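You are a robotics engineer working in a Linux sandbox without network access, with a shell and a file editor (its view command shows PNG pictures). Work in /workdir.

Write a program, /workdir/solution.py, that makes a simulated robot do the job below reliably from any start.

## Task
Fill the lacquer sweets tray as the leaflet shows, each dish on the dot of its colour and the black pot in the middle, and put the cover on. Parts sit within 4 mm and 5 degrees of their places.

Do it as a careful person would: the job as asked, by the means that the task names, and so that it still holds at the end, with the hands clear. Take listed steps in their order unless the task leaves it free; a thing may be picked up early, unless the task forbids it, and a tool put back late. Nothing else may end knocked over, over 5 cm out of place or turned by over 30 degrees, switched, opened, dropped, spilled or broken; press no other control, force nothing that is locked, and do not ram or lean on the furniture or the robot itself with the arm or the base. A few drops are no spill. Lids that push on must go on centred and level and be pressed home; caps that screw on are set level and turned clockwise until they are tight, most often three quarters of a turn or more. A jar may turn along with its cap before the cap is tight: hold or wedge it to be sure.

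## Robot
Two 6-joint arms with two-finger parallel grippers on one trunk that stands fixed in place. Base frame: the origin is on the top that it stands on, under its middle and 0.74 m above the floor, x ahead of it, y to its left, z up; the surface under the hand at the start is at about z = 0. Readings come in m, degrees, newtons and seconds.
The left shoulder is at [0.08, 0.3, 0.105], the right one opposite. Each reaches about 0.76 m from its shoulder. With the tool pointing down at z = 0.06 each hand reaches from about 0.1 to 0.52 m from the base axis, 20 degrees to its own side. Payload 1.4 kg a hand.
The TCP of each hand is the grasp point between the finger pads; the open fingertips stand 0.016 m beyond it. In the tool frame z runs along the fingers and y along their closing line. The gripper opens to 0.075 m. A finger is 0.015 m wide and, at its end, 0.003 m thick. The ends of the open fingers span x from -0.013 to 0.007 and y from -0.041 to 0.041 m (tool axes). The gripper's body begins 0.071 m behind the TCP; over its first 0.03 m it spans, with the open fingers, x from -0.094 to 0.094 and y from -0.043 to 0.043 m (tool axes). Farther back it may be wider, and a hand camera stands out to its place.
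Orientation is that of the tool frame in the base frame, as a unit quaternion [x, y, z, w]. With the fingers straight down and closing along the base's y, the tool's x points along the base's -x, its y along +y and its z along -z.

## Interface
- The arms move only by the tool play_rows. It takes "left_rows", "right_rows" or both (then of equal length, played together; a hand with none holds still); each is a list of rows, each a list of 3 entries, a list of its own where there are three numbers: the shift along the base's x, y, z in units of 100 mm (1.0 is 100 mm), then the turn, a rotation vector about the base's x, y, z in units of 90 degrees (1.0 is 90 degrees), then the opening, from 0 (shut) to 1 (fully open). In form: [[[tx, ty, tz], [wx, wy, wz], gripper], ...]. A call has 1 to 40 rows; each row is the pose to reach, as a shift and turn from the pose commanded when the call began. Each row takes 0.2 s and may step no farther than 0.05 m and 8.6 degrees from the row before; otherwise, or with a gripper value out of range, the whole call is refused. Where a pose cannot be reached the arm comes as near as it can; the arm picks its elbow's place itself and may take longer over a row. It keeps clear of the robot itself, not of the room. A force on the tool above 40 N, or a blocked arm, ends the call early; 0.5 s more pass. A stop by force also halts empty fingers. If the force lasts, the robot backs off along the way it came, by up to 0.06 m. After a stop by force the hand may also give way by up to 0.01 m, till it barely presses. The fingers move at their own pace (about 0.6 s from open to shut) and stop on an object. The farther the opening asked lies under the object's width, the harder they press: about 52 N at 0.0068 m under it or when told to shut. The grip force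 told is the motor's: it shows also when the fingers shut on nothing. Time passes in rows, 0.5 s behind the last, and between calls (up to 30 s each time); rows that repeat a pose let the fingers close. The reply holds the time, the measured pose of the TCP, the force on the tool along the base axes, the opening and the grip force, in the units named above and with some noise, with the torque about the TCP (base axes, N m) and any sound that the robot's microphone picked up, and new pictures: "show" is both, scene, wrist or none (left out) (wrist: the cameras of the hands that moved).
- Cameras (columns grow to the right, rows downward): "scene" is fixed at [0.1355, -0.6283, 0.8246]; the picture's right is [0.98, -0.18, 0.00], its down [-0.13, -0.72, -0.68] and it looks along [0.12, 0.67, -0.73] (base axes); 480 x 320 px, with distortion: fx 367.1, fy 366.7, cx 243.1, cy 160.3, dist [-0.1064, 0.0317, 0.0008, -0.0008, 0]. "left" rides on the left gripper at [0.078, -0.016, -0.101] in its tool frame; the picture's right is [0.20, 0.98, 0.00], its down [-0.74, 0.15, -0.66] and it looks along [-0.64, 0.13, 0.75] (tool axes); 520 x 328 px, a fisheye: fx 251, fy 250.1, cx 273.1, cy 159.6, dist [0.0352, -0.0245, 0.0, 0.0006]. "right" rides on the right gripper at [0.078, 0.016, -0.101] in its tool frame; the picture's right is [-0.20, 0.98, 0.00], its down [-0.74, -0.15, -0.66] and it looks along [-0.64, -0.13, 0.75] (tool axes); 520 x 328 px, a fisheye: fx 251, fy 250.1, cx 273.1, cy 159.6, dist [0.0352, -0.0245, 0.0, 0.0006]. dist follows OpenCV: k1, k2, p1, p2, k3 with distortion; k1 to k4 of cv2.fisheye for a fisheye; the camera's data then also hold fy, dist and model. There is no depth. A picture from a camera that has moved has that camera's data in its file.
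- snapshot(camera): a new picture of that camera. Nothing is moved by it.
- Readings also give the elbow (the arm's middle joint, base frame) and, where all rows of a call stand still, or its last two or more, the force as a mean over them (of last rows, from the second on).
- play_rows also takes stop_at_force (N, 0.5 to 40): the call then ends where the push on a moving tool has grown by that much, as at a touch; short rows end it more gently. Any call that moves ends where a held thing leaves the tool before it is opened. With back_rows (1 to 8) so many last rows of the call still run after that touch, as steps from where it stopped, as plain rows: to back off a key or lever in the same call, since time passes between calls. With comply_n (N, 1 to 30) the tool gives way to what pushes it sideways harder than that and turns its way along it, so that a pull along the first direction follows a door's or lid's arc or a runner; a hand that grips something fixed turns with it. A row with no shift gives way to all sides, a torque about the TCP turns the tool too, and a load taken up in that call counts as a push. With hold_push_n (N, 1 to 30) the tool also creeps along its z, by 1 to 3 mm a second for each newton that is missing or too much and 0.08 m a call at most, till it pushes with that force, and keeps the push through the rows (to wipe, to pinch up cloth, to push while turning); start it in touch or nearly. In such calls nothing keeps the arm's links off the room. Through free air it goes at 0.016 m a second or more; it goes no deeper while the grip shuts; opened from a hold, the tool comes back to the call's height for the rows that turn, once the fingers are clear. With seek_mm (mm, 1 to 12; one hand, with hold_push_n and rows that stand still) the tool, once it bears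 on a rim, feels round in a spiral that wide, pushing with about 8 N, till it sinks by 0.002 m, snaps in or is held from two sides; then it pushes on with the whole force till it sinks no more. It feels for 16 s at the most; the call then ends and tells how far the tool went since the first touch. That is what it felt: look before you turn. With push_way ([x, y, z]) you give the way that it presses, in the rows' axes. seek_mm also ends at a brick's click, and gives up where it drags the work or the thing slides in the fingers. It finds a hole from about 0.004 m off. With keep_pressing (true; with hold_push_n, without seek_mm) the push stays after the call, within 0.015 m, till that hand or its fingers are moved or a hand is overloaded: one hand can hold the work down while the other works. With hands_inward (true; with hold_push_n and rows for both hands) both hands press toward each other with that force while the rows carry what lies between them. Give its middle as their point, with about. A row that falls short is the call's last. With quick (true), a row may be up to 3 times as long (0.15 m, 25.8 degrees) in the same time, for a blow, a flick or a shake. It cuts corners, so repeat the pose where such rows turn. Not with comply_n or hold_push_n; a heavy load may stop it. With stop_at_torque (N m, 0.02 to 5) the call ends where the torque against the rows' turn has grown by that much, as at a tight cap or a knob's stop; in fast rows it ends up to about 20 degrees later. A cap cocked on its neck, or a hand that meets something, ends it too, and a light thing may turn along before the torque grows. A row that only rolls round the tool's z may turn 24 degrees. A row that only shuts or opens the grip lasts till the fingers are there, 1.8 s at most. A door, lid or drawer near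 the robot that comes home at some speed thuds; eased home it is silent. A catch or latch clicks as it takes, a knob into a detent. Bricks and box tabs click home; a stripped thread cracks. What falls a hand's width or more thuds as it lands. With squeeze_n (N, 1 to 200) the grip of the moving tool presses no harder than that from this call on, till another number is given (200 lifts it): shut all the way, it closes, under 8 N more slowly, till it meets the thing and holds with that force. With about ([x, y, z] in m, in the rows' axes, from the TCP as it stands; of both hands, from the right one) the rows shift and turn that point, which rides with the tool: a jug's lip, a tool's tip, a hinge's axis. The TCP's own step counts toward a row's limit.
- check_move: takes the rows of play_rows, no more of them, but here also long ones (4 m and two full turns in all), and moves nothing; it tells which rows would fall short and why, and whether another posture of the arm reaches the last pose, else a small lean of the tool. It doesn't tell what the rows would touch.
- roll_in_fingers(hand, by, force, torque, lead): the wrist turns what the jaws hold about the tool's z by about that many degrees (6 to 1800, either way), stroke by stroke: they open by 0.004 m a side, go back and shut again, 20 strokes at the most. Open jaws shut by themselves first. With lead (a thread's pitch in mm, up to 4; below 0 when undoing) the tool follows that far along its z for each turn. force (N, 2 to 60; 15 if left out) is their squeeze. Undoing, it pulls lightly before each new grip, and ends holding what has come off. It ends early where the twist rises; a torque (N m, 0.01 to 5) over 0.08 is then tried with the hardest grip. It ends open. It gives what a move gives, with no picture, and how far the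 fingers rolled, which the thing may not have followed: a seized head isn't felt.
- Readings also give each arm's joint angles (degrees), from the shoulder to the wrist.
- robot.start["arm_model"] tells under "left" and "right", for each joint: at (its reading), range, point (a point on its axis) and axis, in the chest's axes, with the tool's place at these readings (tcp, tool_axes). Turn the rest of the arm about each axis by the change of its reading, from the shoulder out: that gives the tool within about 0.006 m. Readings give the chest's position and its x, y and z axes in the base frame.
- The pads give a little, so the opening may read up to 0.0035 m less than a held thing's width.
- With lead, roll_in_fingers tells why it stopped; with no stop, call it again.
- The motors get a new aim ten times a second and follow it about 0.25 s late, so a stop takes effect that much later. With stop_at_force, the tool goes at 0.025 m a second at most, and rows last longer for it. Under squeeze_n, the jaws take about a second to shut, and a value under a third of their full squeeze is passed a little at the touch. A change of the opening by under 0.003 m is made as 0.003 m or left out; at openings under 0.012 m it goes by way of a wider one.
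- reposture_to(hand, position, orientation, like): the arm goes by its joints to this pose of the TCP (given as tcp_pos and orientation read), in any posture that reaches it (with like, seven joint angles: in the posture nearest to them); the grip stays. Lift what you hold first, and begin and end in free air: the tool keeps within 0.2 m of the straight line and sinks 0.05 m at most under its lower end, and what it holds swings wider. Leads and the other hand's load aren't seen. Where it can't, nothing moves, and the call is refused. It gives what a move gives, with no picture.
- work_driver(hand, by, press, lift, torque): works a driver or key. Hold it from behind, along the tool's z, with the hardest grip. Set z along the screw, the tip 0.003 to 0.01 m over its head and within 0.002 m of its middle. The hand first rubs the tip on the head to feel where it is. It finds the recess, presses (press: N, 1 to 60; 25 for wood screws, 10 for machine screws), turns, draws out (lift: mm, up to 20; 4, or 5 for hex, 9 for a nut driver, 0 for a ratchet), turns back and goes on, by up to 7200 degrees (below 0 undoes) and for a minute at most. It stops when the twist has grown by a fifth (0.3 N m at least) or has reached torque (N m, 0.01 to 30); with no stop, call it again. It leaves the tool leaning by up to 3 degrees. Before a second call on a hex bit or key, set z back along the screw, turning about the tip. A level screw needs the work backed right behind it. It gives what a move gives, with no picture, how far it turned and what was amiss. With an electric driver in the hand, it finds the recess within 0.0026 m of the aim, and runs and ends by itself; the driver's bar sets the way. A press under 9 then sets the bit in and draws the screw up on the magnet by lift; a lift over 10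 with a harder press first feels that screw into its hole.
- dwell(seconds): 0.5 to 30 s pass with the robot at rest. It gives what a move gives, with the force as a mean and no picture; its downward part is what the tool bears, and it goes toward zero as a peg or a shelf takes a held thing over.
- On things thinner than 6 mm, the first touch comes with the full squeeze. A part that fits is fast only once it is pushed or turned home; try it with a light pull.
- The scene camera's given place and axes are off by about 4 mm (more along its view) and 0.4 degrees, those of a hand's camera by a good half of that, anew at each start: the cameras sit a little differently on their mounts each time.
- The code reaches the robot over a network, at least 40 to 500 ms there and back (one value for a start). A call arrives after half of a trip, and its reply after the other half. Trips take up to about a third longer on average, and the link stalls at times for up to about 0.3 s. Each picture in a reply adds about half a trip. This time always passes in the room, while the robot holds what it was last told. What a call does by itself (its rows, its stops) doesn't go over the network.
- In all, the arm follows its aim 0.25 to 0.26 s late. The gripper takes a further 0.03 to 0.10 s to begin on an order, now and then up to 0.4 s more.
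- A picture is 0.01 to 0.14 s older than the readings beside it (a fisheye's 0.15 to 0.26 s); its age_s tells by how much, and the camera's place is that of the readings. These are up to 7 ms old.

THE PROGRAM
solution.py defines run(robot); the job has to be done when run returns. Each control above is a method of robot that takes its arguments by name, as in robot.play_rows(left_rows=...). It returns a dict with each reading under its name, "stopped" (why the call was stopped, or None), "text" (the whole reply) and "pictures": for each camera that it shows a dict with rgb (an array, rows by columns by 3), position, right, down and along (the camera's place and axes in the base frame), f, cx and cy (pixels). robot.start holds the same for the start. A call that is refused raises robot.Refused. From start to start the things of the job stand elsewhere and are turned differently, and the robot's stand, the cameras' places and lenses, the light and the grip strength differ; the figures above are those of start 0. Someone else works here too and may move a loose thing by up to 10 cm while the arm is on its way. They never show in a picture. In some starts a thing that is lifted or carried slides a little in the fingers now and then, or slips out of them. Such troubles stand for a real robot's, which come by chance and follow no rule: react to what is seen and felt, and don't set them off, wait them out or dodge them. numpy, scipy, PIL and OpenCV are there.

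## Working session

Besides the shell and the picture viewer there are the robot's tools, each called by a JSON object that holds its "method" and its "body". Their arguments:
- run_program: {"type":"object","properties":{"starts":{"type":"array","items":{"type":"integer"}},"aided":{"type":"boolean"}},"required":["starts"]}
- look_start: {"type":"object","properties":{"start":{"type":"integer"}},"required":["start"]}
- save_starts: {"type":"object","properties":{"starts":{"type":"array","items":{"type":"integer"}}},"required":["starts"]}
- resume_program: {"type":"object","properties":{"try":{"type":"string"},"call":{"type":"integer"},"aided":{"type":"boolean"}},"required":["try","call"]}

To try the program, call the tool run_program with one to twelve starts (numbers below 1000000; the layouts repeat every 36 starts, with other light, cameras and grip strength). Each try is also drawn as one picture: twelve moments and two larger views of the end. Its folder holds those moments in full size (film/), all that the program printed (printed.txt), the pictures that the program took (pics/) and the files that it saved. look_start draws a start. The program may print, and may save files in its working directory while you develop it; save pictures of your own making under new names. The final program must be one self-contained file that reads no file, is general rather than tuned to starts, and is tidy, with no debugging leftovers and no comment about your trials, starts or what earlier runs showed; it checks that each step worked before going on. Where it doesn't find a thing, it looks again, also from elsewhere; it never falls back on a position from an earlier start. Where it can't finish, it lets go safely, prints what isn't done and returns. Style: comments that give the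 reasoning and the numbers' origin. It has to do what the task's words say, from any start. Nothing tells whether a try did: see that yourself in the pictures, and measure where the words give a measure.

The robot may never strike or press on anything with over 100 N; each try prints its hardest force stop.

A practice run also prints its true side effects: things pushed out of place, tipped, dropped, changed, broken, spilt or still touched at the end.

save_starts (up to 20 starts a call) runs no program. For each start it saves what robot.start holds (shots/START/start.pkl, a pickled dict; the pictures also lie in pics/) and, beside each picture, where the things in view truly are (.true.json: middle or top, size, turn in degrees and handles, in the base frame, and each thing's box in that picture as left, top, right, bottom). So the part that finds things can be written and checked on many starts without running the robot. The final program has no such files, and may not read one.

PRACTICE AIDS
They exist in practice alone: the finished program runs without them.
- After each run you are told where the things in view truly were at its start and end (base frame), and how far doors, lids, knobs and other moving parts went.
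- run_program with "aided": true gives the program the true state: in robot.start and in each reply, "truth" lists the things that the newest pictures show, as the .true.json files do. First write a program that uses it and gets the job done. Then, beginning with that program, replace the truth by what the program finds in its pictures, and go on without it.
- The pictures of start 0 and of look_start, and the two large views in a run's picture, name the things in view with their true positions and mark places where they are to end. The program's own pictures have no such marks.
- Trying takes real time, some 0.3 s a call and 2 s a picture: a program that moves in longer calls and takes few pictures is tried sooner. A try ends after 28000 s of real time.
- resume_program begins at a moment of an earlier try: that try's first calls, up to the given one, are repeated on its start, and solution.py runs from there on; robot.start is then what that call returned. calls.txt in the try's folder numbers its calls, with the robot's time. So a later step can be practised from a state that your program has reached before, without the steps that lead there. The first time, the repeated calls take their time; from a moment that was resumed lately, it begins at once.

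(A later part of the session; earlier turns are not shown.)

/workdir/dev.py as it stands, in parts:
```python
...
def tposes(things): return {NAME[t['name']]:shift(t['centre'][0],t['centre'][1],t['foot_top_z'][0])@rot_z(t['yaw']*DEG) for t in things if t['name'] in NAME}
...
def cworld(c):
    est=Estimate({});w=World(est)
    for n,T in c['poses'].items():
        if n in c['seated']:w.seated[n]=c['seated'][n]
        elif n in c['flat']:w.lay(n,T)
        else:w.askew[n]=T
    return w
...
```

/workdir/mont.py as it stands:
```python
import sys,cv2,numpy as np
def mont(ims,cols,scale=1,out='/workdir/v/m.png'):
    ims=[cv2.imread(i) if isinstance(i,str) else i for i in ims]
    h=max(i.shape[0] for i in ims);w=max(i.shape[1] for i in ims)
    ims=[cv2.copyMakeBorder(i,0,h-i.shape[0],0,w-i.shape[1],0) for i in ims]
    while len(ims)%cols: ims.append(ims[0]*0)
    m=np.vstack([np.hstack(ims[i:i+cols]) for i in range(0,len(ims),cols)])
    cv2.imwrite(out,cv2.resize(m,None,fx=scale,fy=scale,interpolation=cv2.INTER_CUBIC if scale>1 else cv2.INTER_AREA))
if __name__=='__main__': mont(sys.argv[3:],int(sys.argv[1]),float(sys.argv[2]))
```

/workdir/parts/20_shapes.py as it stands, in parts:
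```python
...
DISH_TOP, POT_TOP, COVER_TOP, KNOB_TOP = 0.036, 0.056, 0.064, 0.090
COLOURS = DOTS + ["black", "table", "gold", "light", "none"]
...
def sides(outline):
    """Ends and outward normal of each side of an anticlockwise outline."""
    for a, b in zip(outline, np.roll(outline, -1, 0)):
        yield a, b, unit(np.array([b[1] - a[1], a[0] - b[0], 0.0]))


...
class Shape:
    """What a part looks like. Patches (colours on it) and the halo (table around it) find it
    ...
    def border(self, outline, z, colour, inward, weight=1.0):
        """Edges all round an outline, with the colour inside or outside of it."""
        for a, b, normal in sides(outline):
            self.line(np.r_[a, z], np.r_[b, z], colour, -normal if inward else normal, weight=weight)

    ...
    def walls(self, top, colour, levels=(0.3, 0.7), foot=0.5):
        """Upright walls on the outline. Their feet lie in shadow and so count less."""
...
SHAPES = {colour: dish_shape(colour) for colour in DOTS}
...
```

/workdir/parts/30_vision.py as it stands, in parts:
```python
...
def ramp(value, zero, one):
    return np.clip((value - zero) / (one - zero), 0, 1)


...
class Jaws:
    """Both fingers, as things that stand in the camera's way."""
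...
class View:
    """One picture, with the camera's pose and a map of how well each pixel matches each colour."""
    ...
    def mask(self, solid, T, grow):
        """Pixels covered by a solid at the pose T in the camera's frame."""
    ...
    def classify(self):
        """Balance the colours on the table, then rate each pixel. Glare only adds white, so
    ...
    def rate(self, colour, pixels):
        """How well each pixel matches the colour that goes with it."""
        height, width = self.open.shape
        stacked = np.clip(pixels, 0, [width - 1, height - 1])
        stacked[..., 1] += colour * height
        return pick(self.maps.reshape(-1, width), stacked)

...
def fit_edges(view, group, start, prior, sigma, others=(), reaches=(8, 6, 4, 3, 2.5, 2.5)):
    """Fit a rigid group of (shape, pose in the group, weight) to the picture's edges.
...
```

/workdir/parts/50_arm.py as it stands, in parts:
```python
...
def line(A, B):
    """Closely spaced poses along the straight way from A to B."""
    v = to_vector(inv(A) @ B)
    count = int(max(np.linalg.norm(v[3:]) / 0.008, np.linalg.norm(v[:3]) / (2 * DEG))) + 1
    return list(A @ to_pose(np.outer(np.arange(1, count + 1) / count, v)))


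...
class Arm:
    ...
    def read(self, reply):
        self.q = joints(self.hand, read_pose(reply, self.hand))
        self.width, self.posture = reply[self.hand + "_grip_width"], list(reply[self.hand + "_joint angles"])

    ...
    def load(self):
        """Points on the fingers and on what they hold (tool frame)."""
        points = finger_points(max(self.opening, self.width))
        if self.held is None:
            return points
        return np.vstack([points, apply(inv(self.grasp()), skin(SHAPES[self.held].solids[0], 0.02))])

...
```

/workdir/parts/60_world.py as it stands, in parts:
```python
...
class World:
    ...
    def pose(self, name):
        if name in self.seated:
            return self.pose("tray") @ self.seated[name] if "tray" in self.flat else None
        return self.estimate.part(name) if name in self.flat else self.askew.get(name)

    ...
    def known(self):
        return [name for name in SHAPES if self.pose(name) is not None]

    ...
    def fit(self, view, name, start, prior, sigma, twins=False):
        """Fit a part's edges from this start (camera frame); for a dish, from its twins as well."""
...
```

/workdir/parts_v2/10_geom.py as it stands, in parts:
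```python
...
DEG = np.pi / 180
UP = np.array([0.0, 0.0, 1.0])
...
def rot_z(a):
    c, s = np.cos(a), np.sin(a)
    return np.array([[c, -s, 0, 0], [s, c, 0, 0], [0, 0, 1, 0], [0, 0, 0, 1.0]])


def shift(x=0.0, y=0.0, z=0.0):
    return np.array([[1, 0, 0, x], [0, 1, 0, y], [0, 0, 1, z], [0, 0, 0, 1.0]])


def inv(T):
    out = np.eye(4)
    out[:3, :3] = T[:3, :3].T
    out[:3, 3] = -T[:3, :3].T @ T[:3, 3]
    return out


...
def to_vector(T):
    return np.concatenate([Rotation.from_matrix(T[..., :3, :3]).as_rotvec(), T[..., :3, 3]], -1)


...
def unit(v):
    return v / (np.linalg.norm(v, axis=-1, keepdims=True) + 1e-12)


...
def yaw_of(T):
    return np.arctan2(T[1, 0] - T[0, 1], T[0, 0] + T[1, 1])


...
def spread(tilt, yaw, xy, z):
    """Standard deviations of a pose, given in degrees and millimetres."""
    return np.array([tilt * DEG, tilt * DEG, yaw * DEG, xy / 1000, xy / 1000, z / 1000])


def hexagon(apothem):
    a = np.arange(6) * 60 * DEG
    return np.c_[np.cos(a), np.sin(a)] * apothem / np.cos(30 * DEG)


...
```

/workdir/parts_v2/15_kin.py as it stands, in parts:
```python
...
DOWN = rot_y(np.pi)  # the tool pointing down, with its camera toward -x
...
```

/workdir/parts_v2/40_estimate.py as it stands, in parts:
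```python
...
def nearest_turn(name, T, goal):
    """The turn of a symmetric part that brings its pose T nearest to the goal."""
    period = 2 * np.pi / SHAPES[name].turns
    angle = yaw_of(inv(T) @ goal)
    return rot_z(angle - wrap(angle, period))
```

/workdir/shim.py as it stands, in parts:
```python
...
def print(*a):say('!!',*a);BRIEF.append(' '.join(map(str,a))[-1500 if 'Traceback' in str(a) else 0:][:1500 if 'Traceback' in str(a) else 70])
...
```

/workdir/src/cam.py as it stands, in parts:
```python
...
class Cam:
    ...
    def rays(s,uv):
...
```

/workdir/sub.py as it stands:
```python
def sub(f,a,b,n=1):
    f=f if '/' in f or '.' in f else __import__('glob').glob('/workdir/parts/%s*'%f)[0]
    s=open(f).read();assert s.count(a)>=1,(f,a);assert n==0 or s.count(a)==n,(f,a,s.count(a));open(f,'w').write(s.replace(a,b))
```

View /workdir/v/m.png

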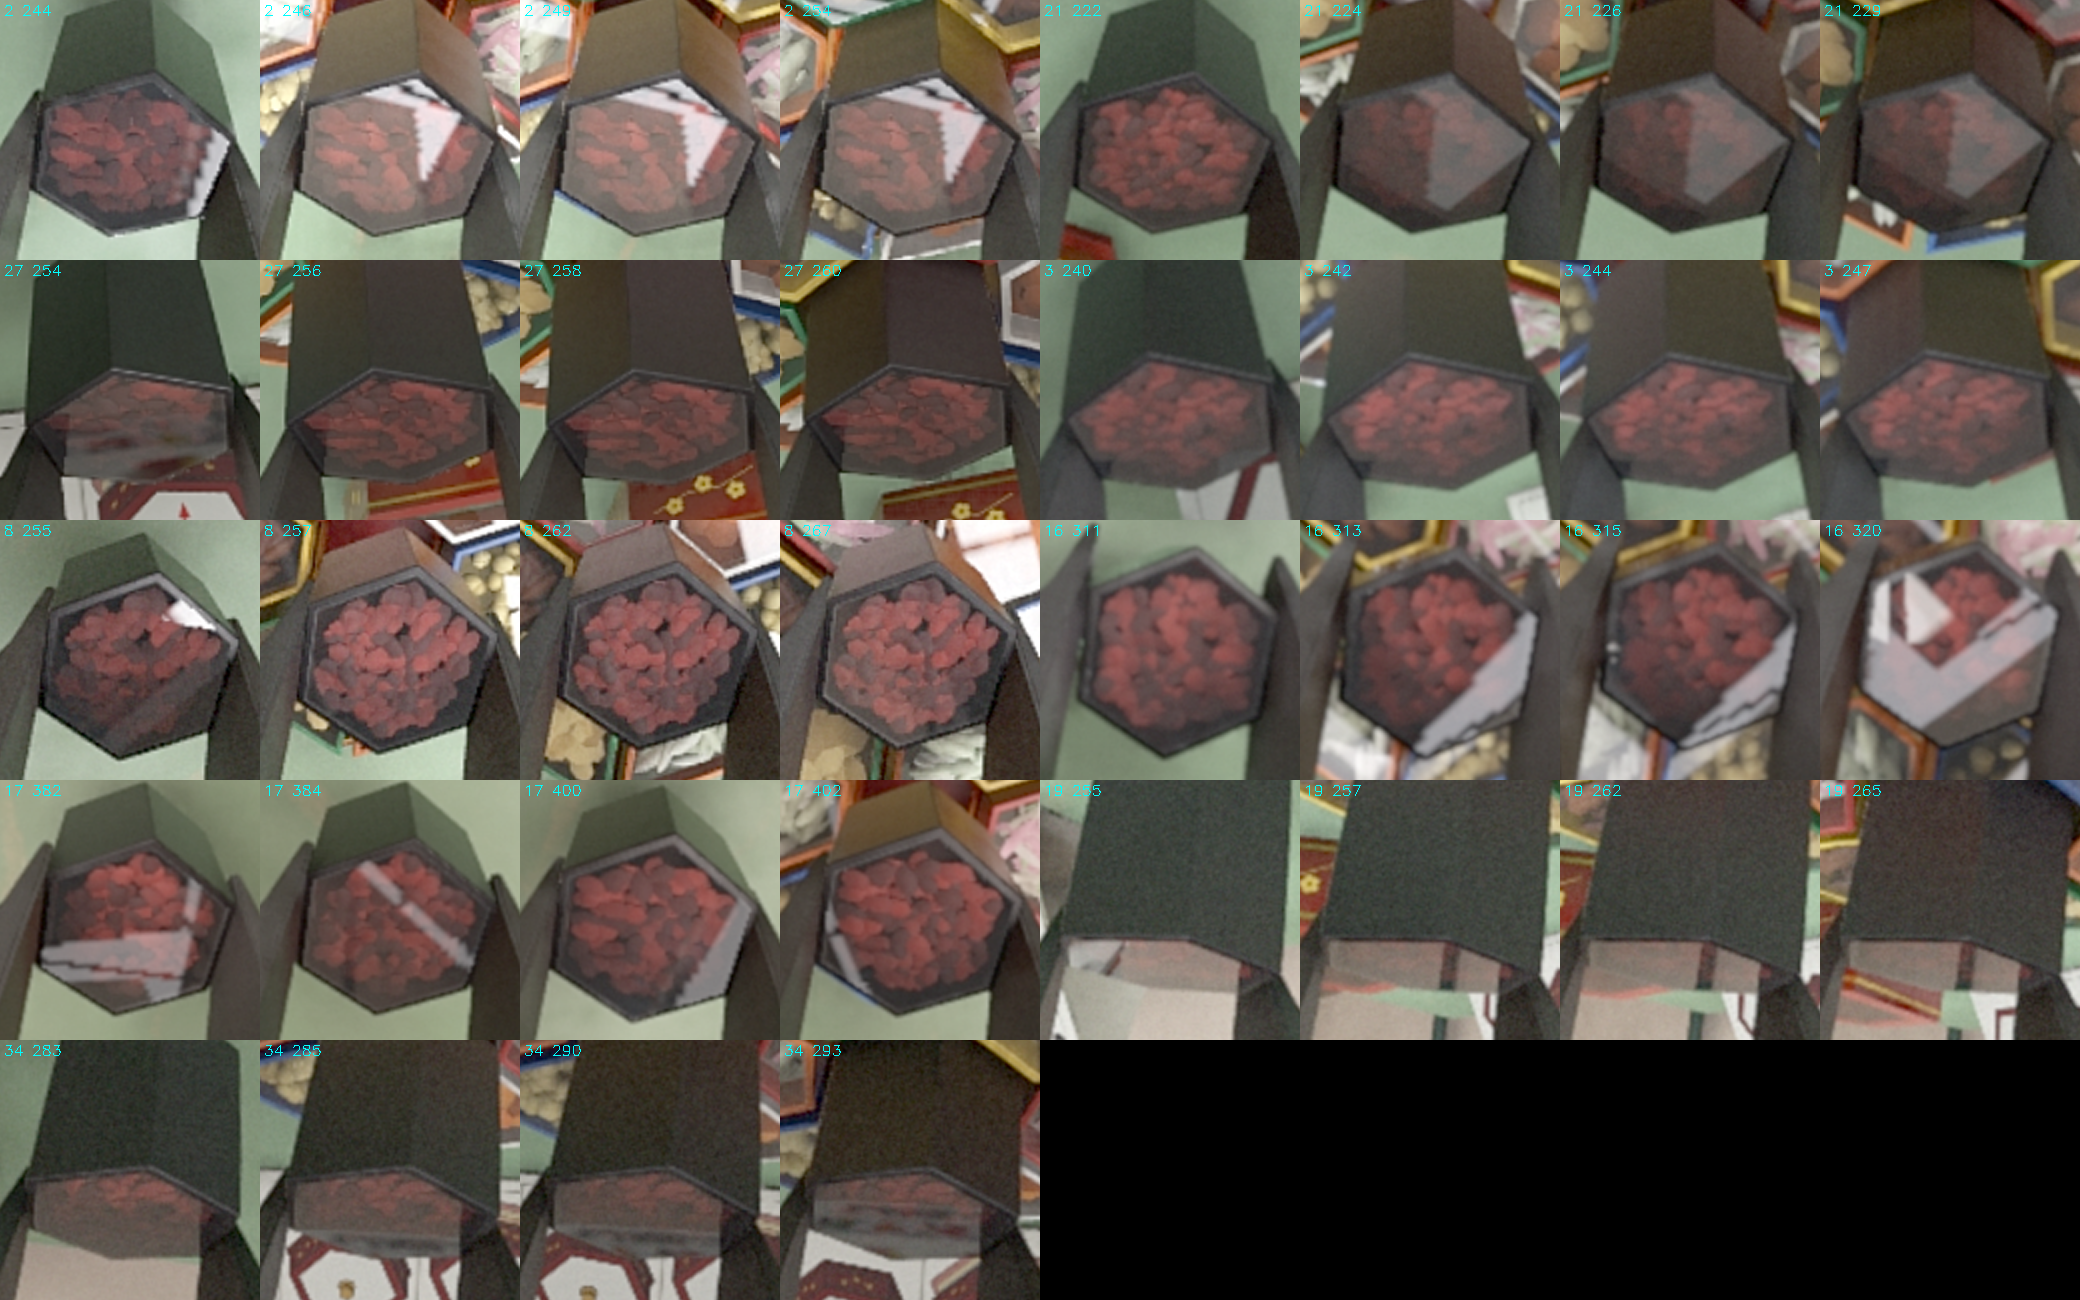

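```bash
cd /workdir && cat > e5.py <<'EOF'
from sub import sub
sub('20','"gold", "light", "none"]','"gold", "light", "dark", "any", "none"]')
sub('20','''    def walls(self, top, colour, levels=(0.3, 0.7), foot=0.5):
        """Upright walls on the outline. Their feet lie in shadow and so count less."""
        faces = list(sides(self.outline))
''','''    def walls(self, top, colour, levels=(0.3, 0.7), foot=0.5):
        """Upright walls on the outline. Their feet lie in shadow and so count less. Black lacquer
        mirrors whatever is near, but always darker than that is."""
        faces = list(sides(self.outline))
        outer, rim = ("dark", "any") if colour == "black" else (colour, "light")
''')
sub('20','''            self.line(a1, b1, colour, -normal, back=normal)
            self.line(a1, b1, "light", -normal, front=normal, weight=0.5)
            self.line(a0, b0, colour, UP, front=normal, weight=foot)''','''            self.line(a1, b1, outer, -normal, back=normal)
            self.line(a1, b1, rim, -normal, front=normal, weight=0.5)
            self.line(a0, b0, outer, UP, front=normal, weight=foot)''')
sub('20','self.line(low, high, colour, inward,','self.line(low, high, outer, inward,')
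sub('30','''            light=np.log(value + 0.1))
''','''            light=np.log(value + 0.1), dark=-np.log(10 * value + 1), any=0 * value)
''')
sub('30','''    like the edge: it has to be clear and to have the part's colour on the right side, with
    another colour or a darker shade of it on the other."""''','''    like the edge: it has to be clear and to have the part's colour on the right side, with
    another colour or a darker shade of it on the other. Where glare has bleached the part, it is
    enough that the table ends there."""''')
sub('30','''    rating, light = view.rate(colour[:, None], line), view.rate(COLOURS.index("light"), line)
''','''    rating = view.rate(colour[:, None], line)
    light, table = (view.rate(COLOURS.index(name), line) for name in ("light", "table"))
''')
sub('30','''    right_way = np.maximum(ramp(rating[inside] - rating[outside], 0.0, 0.35),
                           ramp(rating[inside], 0.2, 0.8) * ramp(light[inside] - light[outside], 0.05, 0.25))
''','''    right_way = np.max([ramp(rating[inside] - rating[outside], 0.0, 0.35),
                        ramp(rating[inside], 0.2, 0.8) * ramp(light[inside] - light[outside], 0.05, 0.25),
                        TW * ramp(table[outside] - table[inside], 0.2, 0.7)], axis=0)
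    right_way[colour == COLOURS.index("any")] = AW
''')
sub('30','def ramp(','TW,AW=0.8,0.7\ndef ramp(')
EOF
python3 e5.py; cat >> dev.py <<'EOF'
def bare(c):
    v=View(c['pic']);v.pose=c['cam'];v.hand=c['hand'];v.open[v.rays[...,1]>.36]=0;return v.classify()
def carry(c):
    v=bare(c)
    if c['held']:
        v.carried=[(SHAPES[c['held']],c['held_seen'])]
        for s in SHAPES[c['held']].masks:v.open[v.mask(s,c['held_seen'],2)]=0
    for s in Jaws(c['width']).screens:v.open[v.mask(s,inv(c['mount']),4)]=0
    return v
EOF
cat > t35.py <<'EOF'
# held pot against truth
exec(open('dev.py').read())
B=pickle.load(open('bench.pkl','rb'));V=[];first=None
for d,i,c in B:
    if c['held']!='pot':first=None;continue
    if first is None:first=c
    t=c['truth']['pot'];tp=tposes(c['truth'].values());X=inv(tp['tray'])@tp['pot'];X[2,3]=t['centre'][2]
    if np.hypot(*X[:2,3])>.015 or 'tray' not in c['poses'] or t['tilt']>4:continue
    w=cworld(dict(c,flat={'tray'}));v=carry(c);T=inv(v.pose)@w.pose('tray');T=w.fit(v,'tray',T,T,spread(1,6,15,6)).pose
    b=bare(c);G=T@X@shift(z=-.028);G=G@nearest_turn('pot',G,c['held_seen'])
    V.append((d,i,c,b,G,[(SHAPES[n],T@inv(w.pose('tray'))@w.pose(n)) for n in w.known()],t['tilt']))
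print(len(V));del B
def ev(shape,sy,tag,show=False):
    R=[];rng=np.random.default_rng(0)
    for d,i,c,b,G,scr,tilt in V:
        tool=inv(c['mount']);place=inv(tool)@G;S=tool@shift(*rng.normal(size=3)*[.0015,0,.0015])
        f=fit_edges(b,[(shape,place,1.)],S,S,np.r_[np.array([1.2,sy,1.2])*DEG,.008,.0025,.008],[(Jaws(c['width']+.008),tool)]+scr)
        mid=shift(z=.028);E=inv(G@mid)@f.pose@place@mid;ax=rot_z(yaw_of(inv(G)@tool@DOWN))[:3,:3];e=to_vector(E)
        R.append([*(ax.T@e[:3]/DEG),*(ax.T@e[3:]*1e3),f.support])
        if show:print(d,i,tilt,np.array(R[-1]))
    R=np.array(R);print(tag,sy,'mean',R.mean(0),'sd',R.std(0)[:6],'max',np.abs(R).max(0)[:6])
def mk(colour='black',ap=.025,inner=None,iw=.4,crease=0,foot=.5):
    s=Shape(hexagon(ap),POT_TOP,6,.002);s.walls(POT_TOP,colour,foot=foot)
    if inner:s.border(hexagon(ap-inner),POT_TOP,'any',False,iw)
    if crease:
        F=list(sides(s.outline))
        for k,(a,b,n) in enumerate(F):s.line(np.r_[a,0],np.r_[a,POT_TOP],'any',unit(np.r_[b-a,0]),front=n,back=-F[k-1][2],weight=crease)
    return s
if __name__=='__main__':
  for sy in (10,1.5):
    ev(mk(),sy,'dark');ev(mk(foot=1),sy,'foot1')
    for inner in (.0015,.002,.0025):ev(mk(inner=inner,foot=1),sy,'inner %g'%inner)
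    ev(mk(crease=.5,foot=1),sy,'crease')
    ev(mk(ap=.0255,foot=1),sy,'ap')
EOF
python3 t35.py
```

```text
64
dark 10 mean [-0.17  0.85  0.05 -1.50 -0.14  1.17  0.59] sd [ 0.95  5.01  0.54  3.38  0.89  2.24] max [  4.07  33.14   1.45  12.71   2.27   8.71]
foot1 10 mean [-0.09  0.69  0.09 -1.31 -0.15  1.19  0.58] sd [ 0.84  5.43  0.56  3.61  0.89  2.45] max [  2.82  36.65   1.41  13.44   2.41   9.92]
inner 0.0015 10 mean [-0.01  0.07  0.08 -0.90 -0.11  1.00  0.56] sd [ 0.85  4.64  0.52  3.45  0.87  2.43] max [  3.39  29.42   1.38  11.55   2.48   8.56]
inner 0.002 10 mean [ 0.08 -0.07  0.10 -1.24 -0.13  1.22  0.56] sd [ 0.83  4.60  0.56  3.47  0.87  2.42] max [  3.75  29.09   1.55  11.44   2.58   8.54]
inner 0.0025 10 mean [-0.05 -0.42  0.11 -1.39 -0.13  1.29  0.54] sd [ 1.02  4.47  0.59  3.57  0.85  2.42] max [  4.49  28.67   1.66  11.46   2.44   8.88]
crease 10 mean [-0.17  0.59  0.11 -1.25 -0.21  1.10  0.54] sd [ 0.94  5.49  0.70  3.57  0.91  2.35] max [  3.47  36.79   2.24  13.46   2.85   8.94]
ap 10 mean [-0.01  1.00  0.00  0.14  0.00 -0.10  0.58] sd [ 1.05  5.46  0.57  3.73  0.97  2.53] max [  3.19  36.82   1.88  13.75   2.80  10.27]
dark 1.5 mean [-0.15  0.56  0.06 -1.22 -0.15  0.79  0.59] sd [ 0.87  1.64  0.49  2.67  0.85  1.85] max [ 2.65  5.25  1.51  9.57  2.22  8.46]
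foot1 1.5 mean [-0.16  0.49  0.02 -1.36 -0.15  0.96  0.58] sd [ 0.97  1.86  0.56  3.06  0.86  2.16] max [ 4.47  5.72  1.42  9.95  2.37  8.46]
inner 0.0015 1.5 mean [-0.02  0.03  0.09 -0.86 -0.11  0.74  0.56] sd [ 0.78  1.82  0.48  2.89  0.91  2.13] max [  2.56   5.68   1.34  10.16   2.63   8.75]
inner 0.002 1.5 mean [ 0.02 -0.04  0.06 -1.24 -0.11  1.00  0.55] sd [ 0.71  1.91  0.58  2.92  0.83  2.16] max [ 2.31  5.70  1.56  9.99  2.40  8.65]
inner 0.0025 1.5 mean [-0.02 -0.13  0.10 -1.49 -0.12  1.18  0.54] sd [ 0.83  1.71  0.63  2.88  0.83  2.17] max [ 2.73  4.76  1.85  9.97  2.46  8.38]
crease 1.5 mean [-0.09  0.50  0.09 -1.35 -0.18  0.96  0.55] sd [ 0.81  1.99  0.71  3.12  0.87  2.15] max [ 2.25  5.91  2.47  9.74  2.84  8.46]
ap 1.5 mean [ 0.00  0.67 -0.01  0.18  0.01 -0.33  0.59] sd [ 1.01  1.94  0.57  3.30  0.92  2.39] max [  2.79   6.18   2.08   8.95   2.38  11.04]
```

```bash
cd /workdir; ls; wc -l parts/*; cat build.sh; cat parts/10_geom.py parts/15_kin.py parts/20_shapes.py
```

```text
bench.pkl
build.sh
cases.py
chk.py
dev.py
dims.py
e1.py
e2.py
e3.py
e4.py
e5.py
fits.pkl
fits_cover.pkl
fits_dish.pkl
fits_pot.pkl
fits_tray.pkl
mkbench.py
mont.py
parts
parts_v1
parts_v2
pics
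runs
shim.py
shots
show.sh
solution.py
src
start0
sub.py
t1.py
t10.py
t11.py
t12.py
t13.py
t14.py
t15.py
t16.py
t17.py
t18.py
t19.py
t2.py
t20.py
t21.py
t22.py
t23.py
t24.py
t25.py
t26.py
t27.py
t28.py
t29.py
t3.py
t30.py
t31.py
t32.py
t33.py
t34.py
t35.py
t4.py
t5.py
t6.py
t7.py
t8.py
t9.py
trayT.pkl
truthlib.py
v
  121 parts/10_geom.py
   59 parts/15_kin.py
  210 parts/20_shapes.py
  304 parts/30_vision.py
   88 parts/40_estimate.py
  214 parts/50_arm.py
  210 parts/60_world.py
  183 parts/70_plan.py
  295 parts/80_job.py
 1684 total
#!/bin/sh
# build.sh dev | final
cd /workdir; if [ "$1" = final ]; then cat parts/*.py > solution.py; else cat parts/*.py shim.py > solution.py; fi
python3 -c "import ast;ast.parse(open('solution.py').read())" && wc -l solution.py
import itertools

import cv2
import numpy as np
from scipy.spatial import ConvexHull
from scipy.spatial.transform import Rotation

# ---------------------------------------------------------------- geometry
# Poses are 4 x 4 matrices; lengths are in metres and angles in radians.

DEG = np.pi / 180
UP = np.array([0.0, 0.0, 1.0])


def rot_x(a):
    c, s = np.cos(a), np.sin(a)
    return np.array([[1, 0, 0, 0], [0, c, -s, 0], [0, s, c, 0], [0, 0, 0, 1.0]])


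def rot_y(a):
    c, s = np.cos(a), np.sin(a)
    return np.array([[c, 0, s, 0], [0, 1, 0, 0], [-s, 0, c, 0], [0, 0, 0, 1.0]])


def rot_z(a):
    c, s = np.cos(a), np.sin(a)
    return np.array([[c, -s, 0, 0], [s, c, 0, 0], [0, 0, 1, 0], [0, 0, 0, 1.0]])


def shift(x=0.0, y=0.0, z=0.0):
    return np.array([[1, 0, 0, x], [0, 1, 0, y], [0, 0, 1, z], [0, 0, 0, 1.0]])


def inv(T):
    out = np.eye(4)
    out[:3, :3] = T[:3, :3].T
    out[:3, 3] = -T[:3, :3].T @ T[:3, 3]
    return out


def to_pose(v):
    """Pose (or stack of poses) from [rotation vector, shift]."""
    v = np.asarray(v, float)
    T = np.zeros(v.shape[:-1] + (4, 4))
    T[..., :3, :3] = Rotation.from_rotvec(v[..., :3]).as_matrix()
    T[..., :3, 3], T[..., 3, 3] = v[..., 3:], 1
    return T


def to_vector(T):
    return np.concatenate([Rotation.from_matrix(T[..., :3, :3]).as_rotvec(), T[..., :3, 3]], -1)


def apply(T, points):
    return points @ np.swapaxes(T[..., :3, :3], -1, -2) + T[..., None, :3, 3]


def unit(v):
    return v / (np.linalg.norm(v, axis=-1, keepdims=True) + 1e-12)


def wrap(a, period=2 * np.pi):
    return (a + period / 2) % period - period / 2


def yaw_of(T):
    return np.arctan2(T[1, 0] - T[0, 1], T[0, 0] + T[1, 1])


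def tilt_of(T):
    return np.arccos(np.clip(T[2, 2], -1, 1))


def levelled(T, z=0.0):
    return shift(T[0, 3], T[1, 3], z) @ rot_z(yaw_of(T))


def spread(tilt, yaw, xy, z):
    """Standard deviations of a pose, given in degrees and millimetres."""
    return np.array([tilt * DEG, tilt * DEG, yaw * DEG, xy / 1000, xy / 1000, z / 1000])


def hexagon(apothem):
    a = np.arange(6) * 60 * DEG
    return np.c_[np.cos(a), np.sin(a)] * apothem / np.cos(30 * DEG)


def at_height(outline, z):
    return np.c_[outline, np.full(len(outline), z)]


class Solid:
    """A convex solid, for sight lines and clearances."""

    def __init__(self, corners):
        self.corners = np.array(corners, float)
        planes = ConvexHull(self.corners).equations
        self.planes = planes[np.unique(planes.round(5) + 0.0, axis=0, return_index=True)[1]]

    def distance(self, points):
        """Distance from the solid, negative inside; too small near corners, which is safe."""
        return (points @ self.planes[:, :3].T + self.planes[:, 3]).max(-1)

    def hides(self, eye, points, margin):
        """Which sight lines from the eye to the points pass through the solid."""
        a = self.planes[:, :3] @ eye + self.planes[:, 3] - margin
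        b = points @ self.planes[:, :3].T + self.planes[:, 3] - margin
        t = a / np.where(np.abs(a - b) < 1e-12, 1e-12, a - b)
        enters = np.where((a > 0) & (b <= 0), t, 0).max(-1)
        leaves = np.where((a <= 0) & (b > 0), t, 1).min(-1)
        return (enters < leaves) & ~((a > 0) & (b > 0)).any(-1)


def prism(outline, bottom, top):
    return Solid(np.vstack([at_height(outline, bottom), at_height(outline, top)]))


def box(x, y, z):
    return Solid(list(itertools.product(x, y, z)))


# ---------------------------------------------------------------- the arms
# Link lengths are those of robot.start["arm_model"]. Joints here: base yaw, shoulder, elbow,
# wrist pitch, wrist side-swing and roll, the last two being zero with the tool in the arm's plane.

HANDS = ("left", "right")
SIDE = {"left": 1, "right": -1}
UPPER, FOREARM, WRIST, HAND, CRANK, SHOULDER = 0.264, 0.2522, 0.0739, 0.1664, 0.0439, 0.020
ELBOW_BEND = 13.76 * DEG
DOWN = rot_y(np.pi)  # the tool pointing down, with its camera toward -x
# The joints' ranges less a margin for corrections; the elbow also stays short of straight.
LOWEST = np.array([-135, -80, 24, -86, -80, -116]) * DEG
HIGHEST = np.array([135, 112, 168, 87, 80, 116]) * DEG


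def foot(hand):
    return np.array([0.06, 0.3 * SIDE[hand], 0.105])


def links(hand, q):
    """Frames at the shoulder, the elbow, the wrist's pitch joint, its cross point and the TCP."""
    shoulder = shift(*foot(hand)) @ rot_z(q[0]) @ shift(SHOULDER)
    elbow = shoulder @ rot_y(q[1]) @ shift(z=UPPER)
    wrist = elbow @ rot_y(q[2] - ELBOW_BEND) @ shift(z=FOREARM)
    cross = wrist @ rot_y(q[3] + ELBOW_BEND) @ shift(z=WRIST)
    return shoulder, elbow, wrist, cross, cross @ rot_x(q[4]) @ rot_z(q[5]) @ shift(CRANK, 0, HAND)


def forward(hand, q):
    return links(hand, q)[-1]


def joints(hand, T):
    """Elbow-up joint angles for tool poses; beyond the arm's length they leave it straight."""
    x, y, z = np.moveaxis(T[..., :3, 3] - T[..., :3, :3] @ [CRANK, 0, HAND] - foot(hand), -1, 0)
    yaw = np.arctan2(y, x)
    c, s = np.cos(yaw)[..., None], np.sin(yaw)[..., None]
    outward, sideways = c * T[..., 0, :3] + s * T[..., 1, :3], c * T[..., 1, :3] - s * T[..., 0, :3]
    pitch = np.arctan2(outward[..., 2], T[..., 2, 2]) % (2 * np.pi)
    r, z = np.hypot(x, y) - SHOULDER - WRIST * np.sin(pitch), z - WRIST * np.cos(pitch)
    bend = np.arccos(np.clip((r * r + z * z - UPPER ** 2 - FOREARM ** 2) / (2 * UPPER * FOREARM), -1, 1))
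    shoulder = np.arctan2(r, z) - np.arctan2(FOREARM * np.sin(bend), UPPER + FOREARM * np.cos(bend))
    elbow = bend + ELBOW_BEND
    swing, roll = -np.arcsin(np.clip(sideways[..., 2], -1, 1)), np.arctan2(sideways[..., 0], sideways[..., 1])
    return np.stack([yaw, shoulder, elbow, pitch - shoulder - elbow, swing, roll], -1)


def to_polar(hand, T):
    """A tool pose as bearing and distance from the arm's foot, height, twist about the vertical
    (counted from the bearing) and two angles of tilt. Straight lines in these keep a load level."""
    x, y = T[:2, 3] - foot(hand)[:2]
    bearing, twist = np.arctan2(y, x), yaw_of(T @ DOWN)
    return np.r_[bearing, np.hypot(x, y), T[2, 3], wrap(twist - bearing), to_vector(rot_z(-twist) @ T @ DOWN)[:2]]


def from_polar(hand, bearing, distance, z, twist=0.0, tilt_x=0.0, tilt_y=0.0):
    place = shift(*foot(hand)[:2], z) @ rot_z(bearing) @ shift(distance) @ rot_z(twist)
    return place @ to_pose([tilt_x, tilt_y, 0, 0, 0, 0]) @ DOWN


# ---------------------------------------------------------------- the parts
# Every part's frame lies in the middle of its underside. A hexagon has corners on its x axis,
# and a dish has its long side toward +y. Sizes are measured from close views of the parts.

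DOTS = ["red", "yellow", "green", "orange", "blue", "white"]  # anticlockwise from the tray's +y
STEPS = ["yellow", "red", "orange", "green", "white", "blue", "pot", "cover"]  # the leaflet's order
FLOOR = 0.0075       # top of the tray's plate; the dishes, the pot and the cover all stand on it
RIM_TOP = 0.0233
DOT_CIRCLE = 0.0582  # from the tray's middle to a dot, which is also the middle of its dish
DISH_TOP, POT_TOP, COVER_TOP, KNOB_TOP = 0.036, 0.056, 0.064, 0.090

COLOURS = DOTS + ["black", "table", "gold", "light", "dark", "any", "none"]


def dish_outline(inset=0.0):
    """94 x 57 mm, with sides at 60 degrees."""
    y, slope = 0.0285 - inset, np.tan(30 * DEG)
    middle = 0.047 - 0.0285 * slope - inset / np.cos(30 * DEG)
    return np.array([[middle + y * slope, y], [-middle - y * slope, y],
                     [-middle + y * slope, -y], [middle - y * slope, -y]])


def sides(outline):
    """Ends and outward normal of each side of an anticlockwise outline."""
    for a, b in zip(outline, np.roll(outline, -1, 0)):
        yield a, b, unit(np.array([b[1] - a[1], a[0] - b[0], 0.0]))


def along(a, b, step, trim=0.0):
    length = np.linalg.norm(b - a)
    count = max(1, int(round((length - 2 * trim) / step)))
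    t = (trim + (np.arange(count) + 0.5) / count * (length - 2 * trim)) / length
    return a + t[:, None] * (b - a)


class Samples:
    """Points on a part's surface, each with the colour that belongs there. A point shows only
    where its `front` faces the eye and its `back`, if it has one, faces away."""

    def __init__(self):
        self.columns = {}

    def add(self, points, colour, weight=1.0, front=UP, back=(0, 0, 0), way=UP, side=UP):
        n = len(points)
        new = dict(point=points, colour=np.full(n, COLOURS.index(colour)), weight=np.full(n, weight))
        for name, vector in dict(front=front, back=back, way=way, side=side).items():
            new[name] = np.broadcast_to(np.array(vector, float), (n, 3))
        for name, values in new.items():
            self.columns[name] = np.concatenate([self.columns.get(name, values[:0]), values])

    def __getitem__(self, name):
        return self.columns[name]

    def facing(self, eye):
        """Cosine between each front and its sight line; zero where the point does not show."""
        sight = unit(eye[..., None, :] - self["point"])
        shows = (sight * self["back"]).sum(-1) <= 0
        return np.maximum((sight * self["front"]).sum(-1), 0) * shows


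class Shape:
    """What a part looks like. Patches (colours on it) and the halo (table around it) find it
    roughly; edges, each with a known colour on one side, then place it to a fraction of a pixel."""

    def __init__(self, outline, height, turns, step):
        self.outline, self.height, self.turns, self.step = outline, height, turns, step
        self.radius = np.linalg.norm(outline, axis=1).max()
        self.solids = [prism(outline, 0, height)]  # what must not be hit
        self.screens = list(self.solids)           # what cannot be seen through
        self.masks = list(self.solids)             # what lies in front of everything else when it is held
        self.twins = [np.eye(4)]                   # poses in which it looks nearly the same
        self.patches, self.halo, self.edges = Samples(), Samples(), Samples()

    def line(self, a, b, colour, side, **kind):
        self.edges.add(along(a, b, self.step, 0.002), colour, way=unit(b - a), side=side, **kind)

    def border(self, outline, z, colour, inward, weight=1.0):
        """Edges all round an outline, with the colour inside or outside of it."""
        for a, b, normal in sides(outline):
            self.line(np.r_[a, z], np.r_[b, z], colour, -normal if inward else normal, weight=weight)

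    def band(self, outline, z, colour, weight=1.0):
        for a, b, _ in sides(outline):
            self.patches.add(along(np.r_[a, z], np.r_[b, z], 3 * self.step), colour, weight)

    def walls(self, top, colour, levels=(0.3, 0.7), foot=0.5):
        """Upright walls on the outline. Their feet lie in shadow and so count less. Black lacquer
        mirrors whatever is near, but always darker than that is."""
        faces = list(sides(self.outline))
        outer, rim = ("dark", "any") if colour == "black" else (colour, "light")
        for i, (a, b, normal) in enumerate(faces):
            a0, b0, a1, b1 = np.r_[a, 0], np.r_[b, 0], np.r_[a, top], np.r_[b, top]
            way, gap = unit(b0 - a0), 0.005 * normal
            self.line(a1, b1, outer, -normal, back=normal)
            self.line(a1, b1, rim, -normal, front=normal, weight=0.5)
            self.line(a0, b0, outer, UP, front=normal, weight=foot)
            for low, high, inward, other in ((a0, a1, way, faces[i - 1][2]),
                                             (b0, b1, -way, faces[(i + 1) % len(faces)][2])):
                self.line(low, high, outer, inward, front=normal, back=other, weight=0.7)
            for level in levels:
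                points = along(a0, b0, 3 * self.step) + level * top * UP
                self.patches.add(points, colour, front=normal)
            self.halo.add(along(a1, b1, 3 * self.step) + gap, colour, back=normal)
            self.halo.add(along(a0, b0, 3 * self.step) + gap, colour, back=-normal)


def ring_solids(section):
    """A hexagonal ring as six solids, from its section's (apothem, height) corners."""
    return [Solid([(*corner * apothem, z) for corner in (a, b) for apothem, z in section])
            for a, b, _ in sides(hexagon(1.0))]


def dish_shape(colour):
    shape = Shape(dish_outline(), DISH_TOP, 1, 0.003)
    # It is a triangle with one corner cut off, so a third of a turn nearly matches.
    shape.twins = [shift(y=0.001) @ rot_z(a * DEG) @ shift(y=-0.001) for a in (0, 120, 240)]
    shape.walls(DISH_TOP, colour)
    shape.border(dish_outline(0.0028), DISH_TOP, colour, inward=False)  # the rim's inner edge
    shape.band(dish_outline(0.0014), DISH_TOP, colour)
    shape.band(dish_outline(0.012), DISH_TOP, "none")  # sweets: anything but table or dish
    return shape


def pot_shape():
    shape = Shape(hexagon(0.025), POT_TOP, 6, 0.002)
    shape.walls(POT_TOP, "black", levels=(0.2, 0.5, 0.8))
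    shape.band(hexagon(0.012), POT_TOP, "red", 2.0)  # the melon seeds
    return shape


def cover_shape():
    shape = Shape(hexagon(0.0985), COVER_TOP, 6, 0.006)
    shape.walls(COVER_TOP, "red", foot=0.3)
    shape.border(hexagon(0.080), COVER_TOP, "red", inward=False)  # the window
    shape.band(hexagon(0.090), COVER_TOP, "red", 2.0)
    shape.patches.add(at_height(hexagon(0.005), KNOB_TOP), "gold", 2.0)
    for a, b, _ in sides(hexagon(0.060)):
        shape.halo.add(along(np.r_[a, COVER_TOP], np.r_[b, COVER_TOP], 0.02), "red")
    knob = prism(hexagon(0.013), COVER_TOP, KNOB_TOP)
    shape.solids.append(knob)
    shape.masks = [knob] + ring_solids(list(itertools.product((0.080, 0.0985), (COVER_TOP - 0.003, COVER_TOP))))
    shape.screens = shape.masks + ring_solids(list(itertools.product((0.093, 0.0985), (0, COVER_TOP))))
    return shape


def tray_shape(filled=()):
    """The tray; for the rough search its dishes, if it has any yet, count as a part of it."""
    shape = Shape(hexagon(0.1028), FLOOR, 1, 0.005)
    shape.solids.append(prism(hexagon(0.0922), FLOOR, RIM_TOP))
    shape.screens = ring_solids(list(itertools.product((0.0892, 0.0908), (FLOOR, RIM_TOP - 0.001))))
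    shape.twins = [rot_z(k * 60 * DEG) for k in range(6)]
    skyline = FLOOR + DISH_TOP if filled else RIM_TOP
    for a, b, normal in sides(shape.outline):
        shape.line(np.r_[a, FLOOR], np.r_[b, FLOOR], "red", -normal, back=normal, weight=1.5)
        shape.line(np.r_[a, 0], np.r_[b, 0], "red", UP, front=normal)
        for z, back in ((skyline, normal), (0, -normal)):
            shape.halo.add(along(np.r_[a, z], np.r_[b, z], 0.015) + 0.006 * normal, "red", back=back)
        ledge = along(np.r_[0.95 * a, FLOOR], np.r_[0.95 * b, FLOOR], 0.015)
        shape.patches.add(ledge, "red", 0.7, back=-normal - 0.3 * UP)
    # The rim has a gold cap shaped like a steep roof: two eaves and a ridge.
    for a, b, normal in sides(hexagon(1.0)):
        for sign, apothem in ((-1, 0.0880), (1, 0.0923)):
            roof, other = (unit(s * normal + 0.45 * UP) for s in (sign, -sign))
            uphill = UP - 0.45 * sign * normal
            eave = 0.0184 - 0.0006 * sign
            shape.line(np.r_[apothem * a, eave], np.r_[apothem * b, eave], "gold", uphill,
                       front=roof, weight=0.6)
            shape.line(np.r_[0.0904 * a, RIM_TOP], np.r_[0.0904 * b, RIM_TOP], "gold", -uphill,
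                       front=roof, back=other, weight=0.7)
    angles = np.arange(20) * 18 * DEG
    ring = np.c_[np.cos(angles), np.sin(angles), 0 * angles]
    for colour in DOTS:
        place = seat(colour)
        centre = place[:3, 3] + 0.0008 * UP
        if colour in filled:
            for a, b, _ in sides(dish_outline(0.0014)):
                shape.patches.add(apply(place, along(np.r_[a, DISH_TOP], np.r_[b, DISH_TOP], 0.012)), colour)
            continue
        shape.patches.add(centre + 0.006 * ring[::4], colour, 2.0)
        shape.patches.add(centre + 0.021 * ring[::2], "red", 0.5)
        if colour != "red":  # the red dot hardly stands out from the lacquer
            shape.edges.add(centre + 0.0135 * ring, "red", way=np.cross(UP, ring), side=ring)
    return shape


def leaflet_shape():
    """An A3 card leaning back by 27 degrees, with its foot along x and its face toward -y."""
    shape = Shape(np.array([(-0.21, 0), (0.21, 0), (0.21, 0.193), (-0.21, 0.193)]), 0.265, 1, 0.02)
    top = np.array([0, 0.134, 0.265])
    shape.solids = shape.screens = [Solid([*at_height(shape.outline, 0), top + [0.21, 0, 0], top - [0.21, 0, 0]])]
    face, corner = unit(np.cross([1, 0, 0], top)), np.array([0.21, 0, 0])
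    for level in (0.03, 0.25, 0.5, 0.75, 0.97):
        shape.patches.add(along(-corner, corner, 0.02) + level * top, "white", 2.0 if level < 0.1 else 1.0, face)
    shape.halo.add(along(-corner, corner, 0.02) - [0, 0.012, 0], "white")
    for sign in (-1, 1):
        shape.halo.add(along(0 * top, 0.5 * top, 0.02) + sign * 1.07 * corner, "white")
    return shape


def seat(name):
    """Where a part belongs, in the tray's frame."""
    if name in DOTS:
        return rot_z(DOTS.index(name) * 60 * DEG) @ shift(0, DOT_CIRCLE, FLOOR)
    return shift(z=FLOOR)


SHAPES = {colour: dish_shape(colour) for colour in DOTS}
SHAPES.update(pot=pot_shape(), cover=cover_shape(), tray=tray_shape(), leaflet=leaflet_shape())
```

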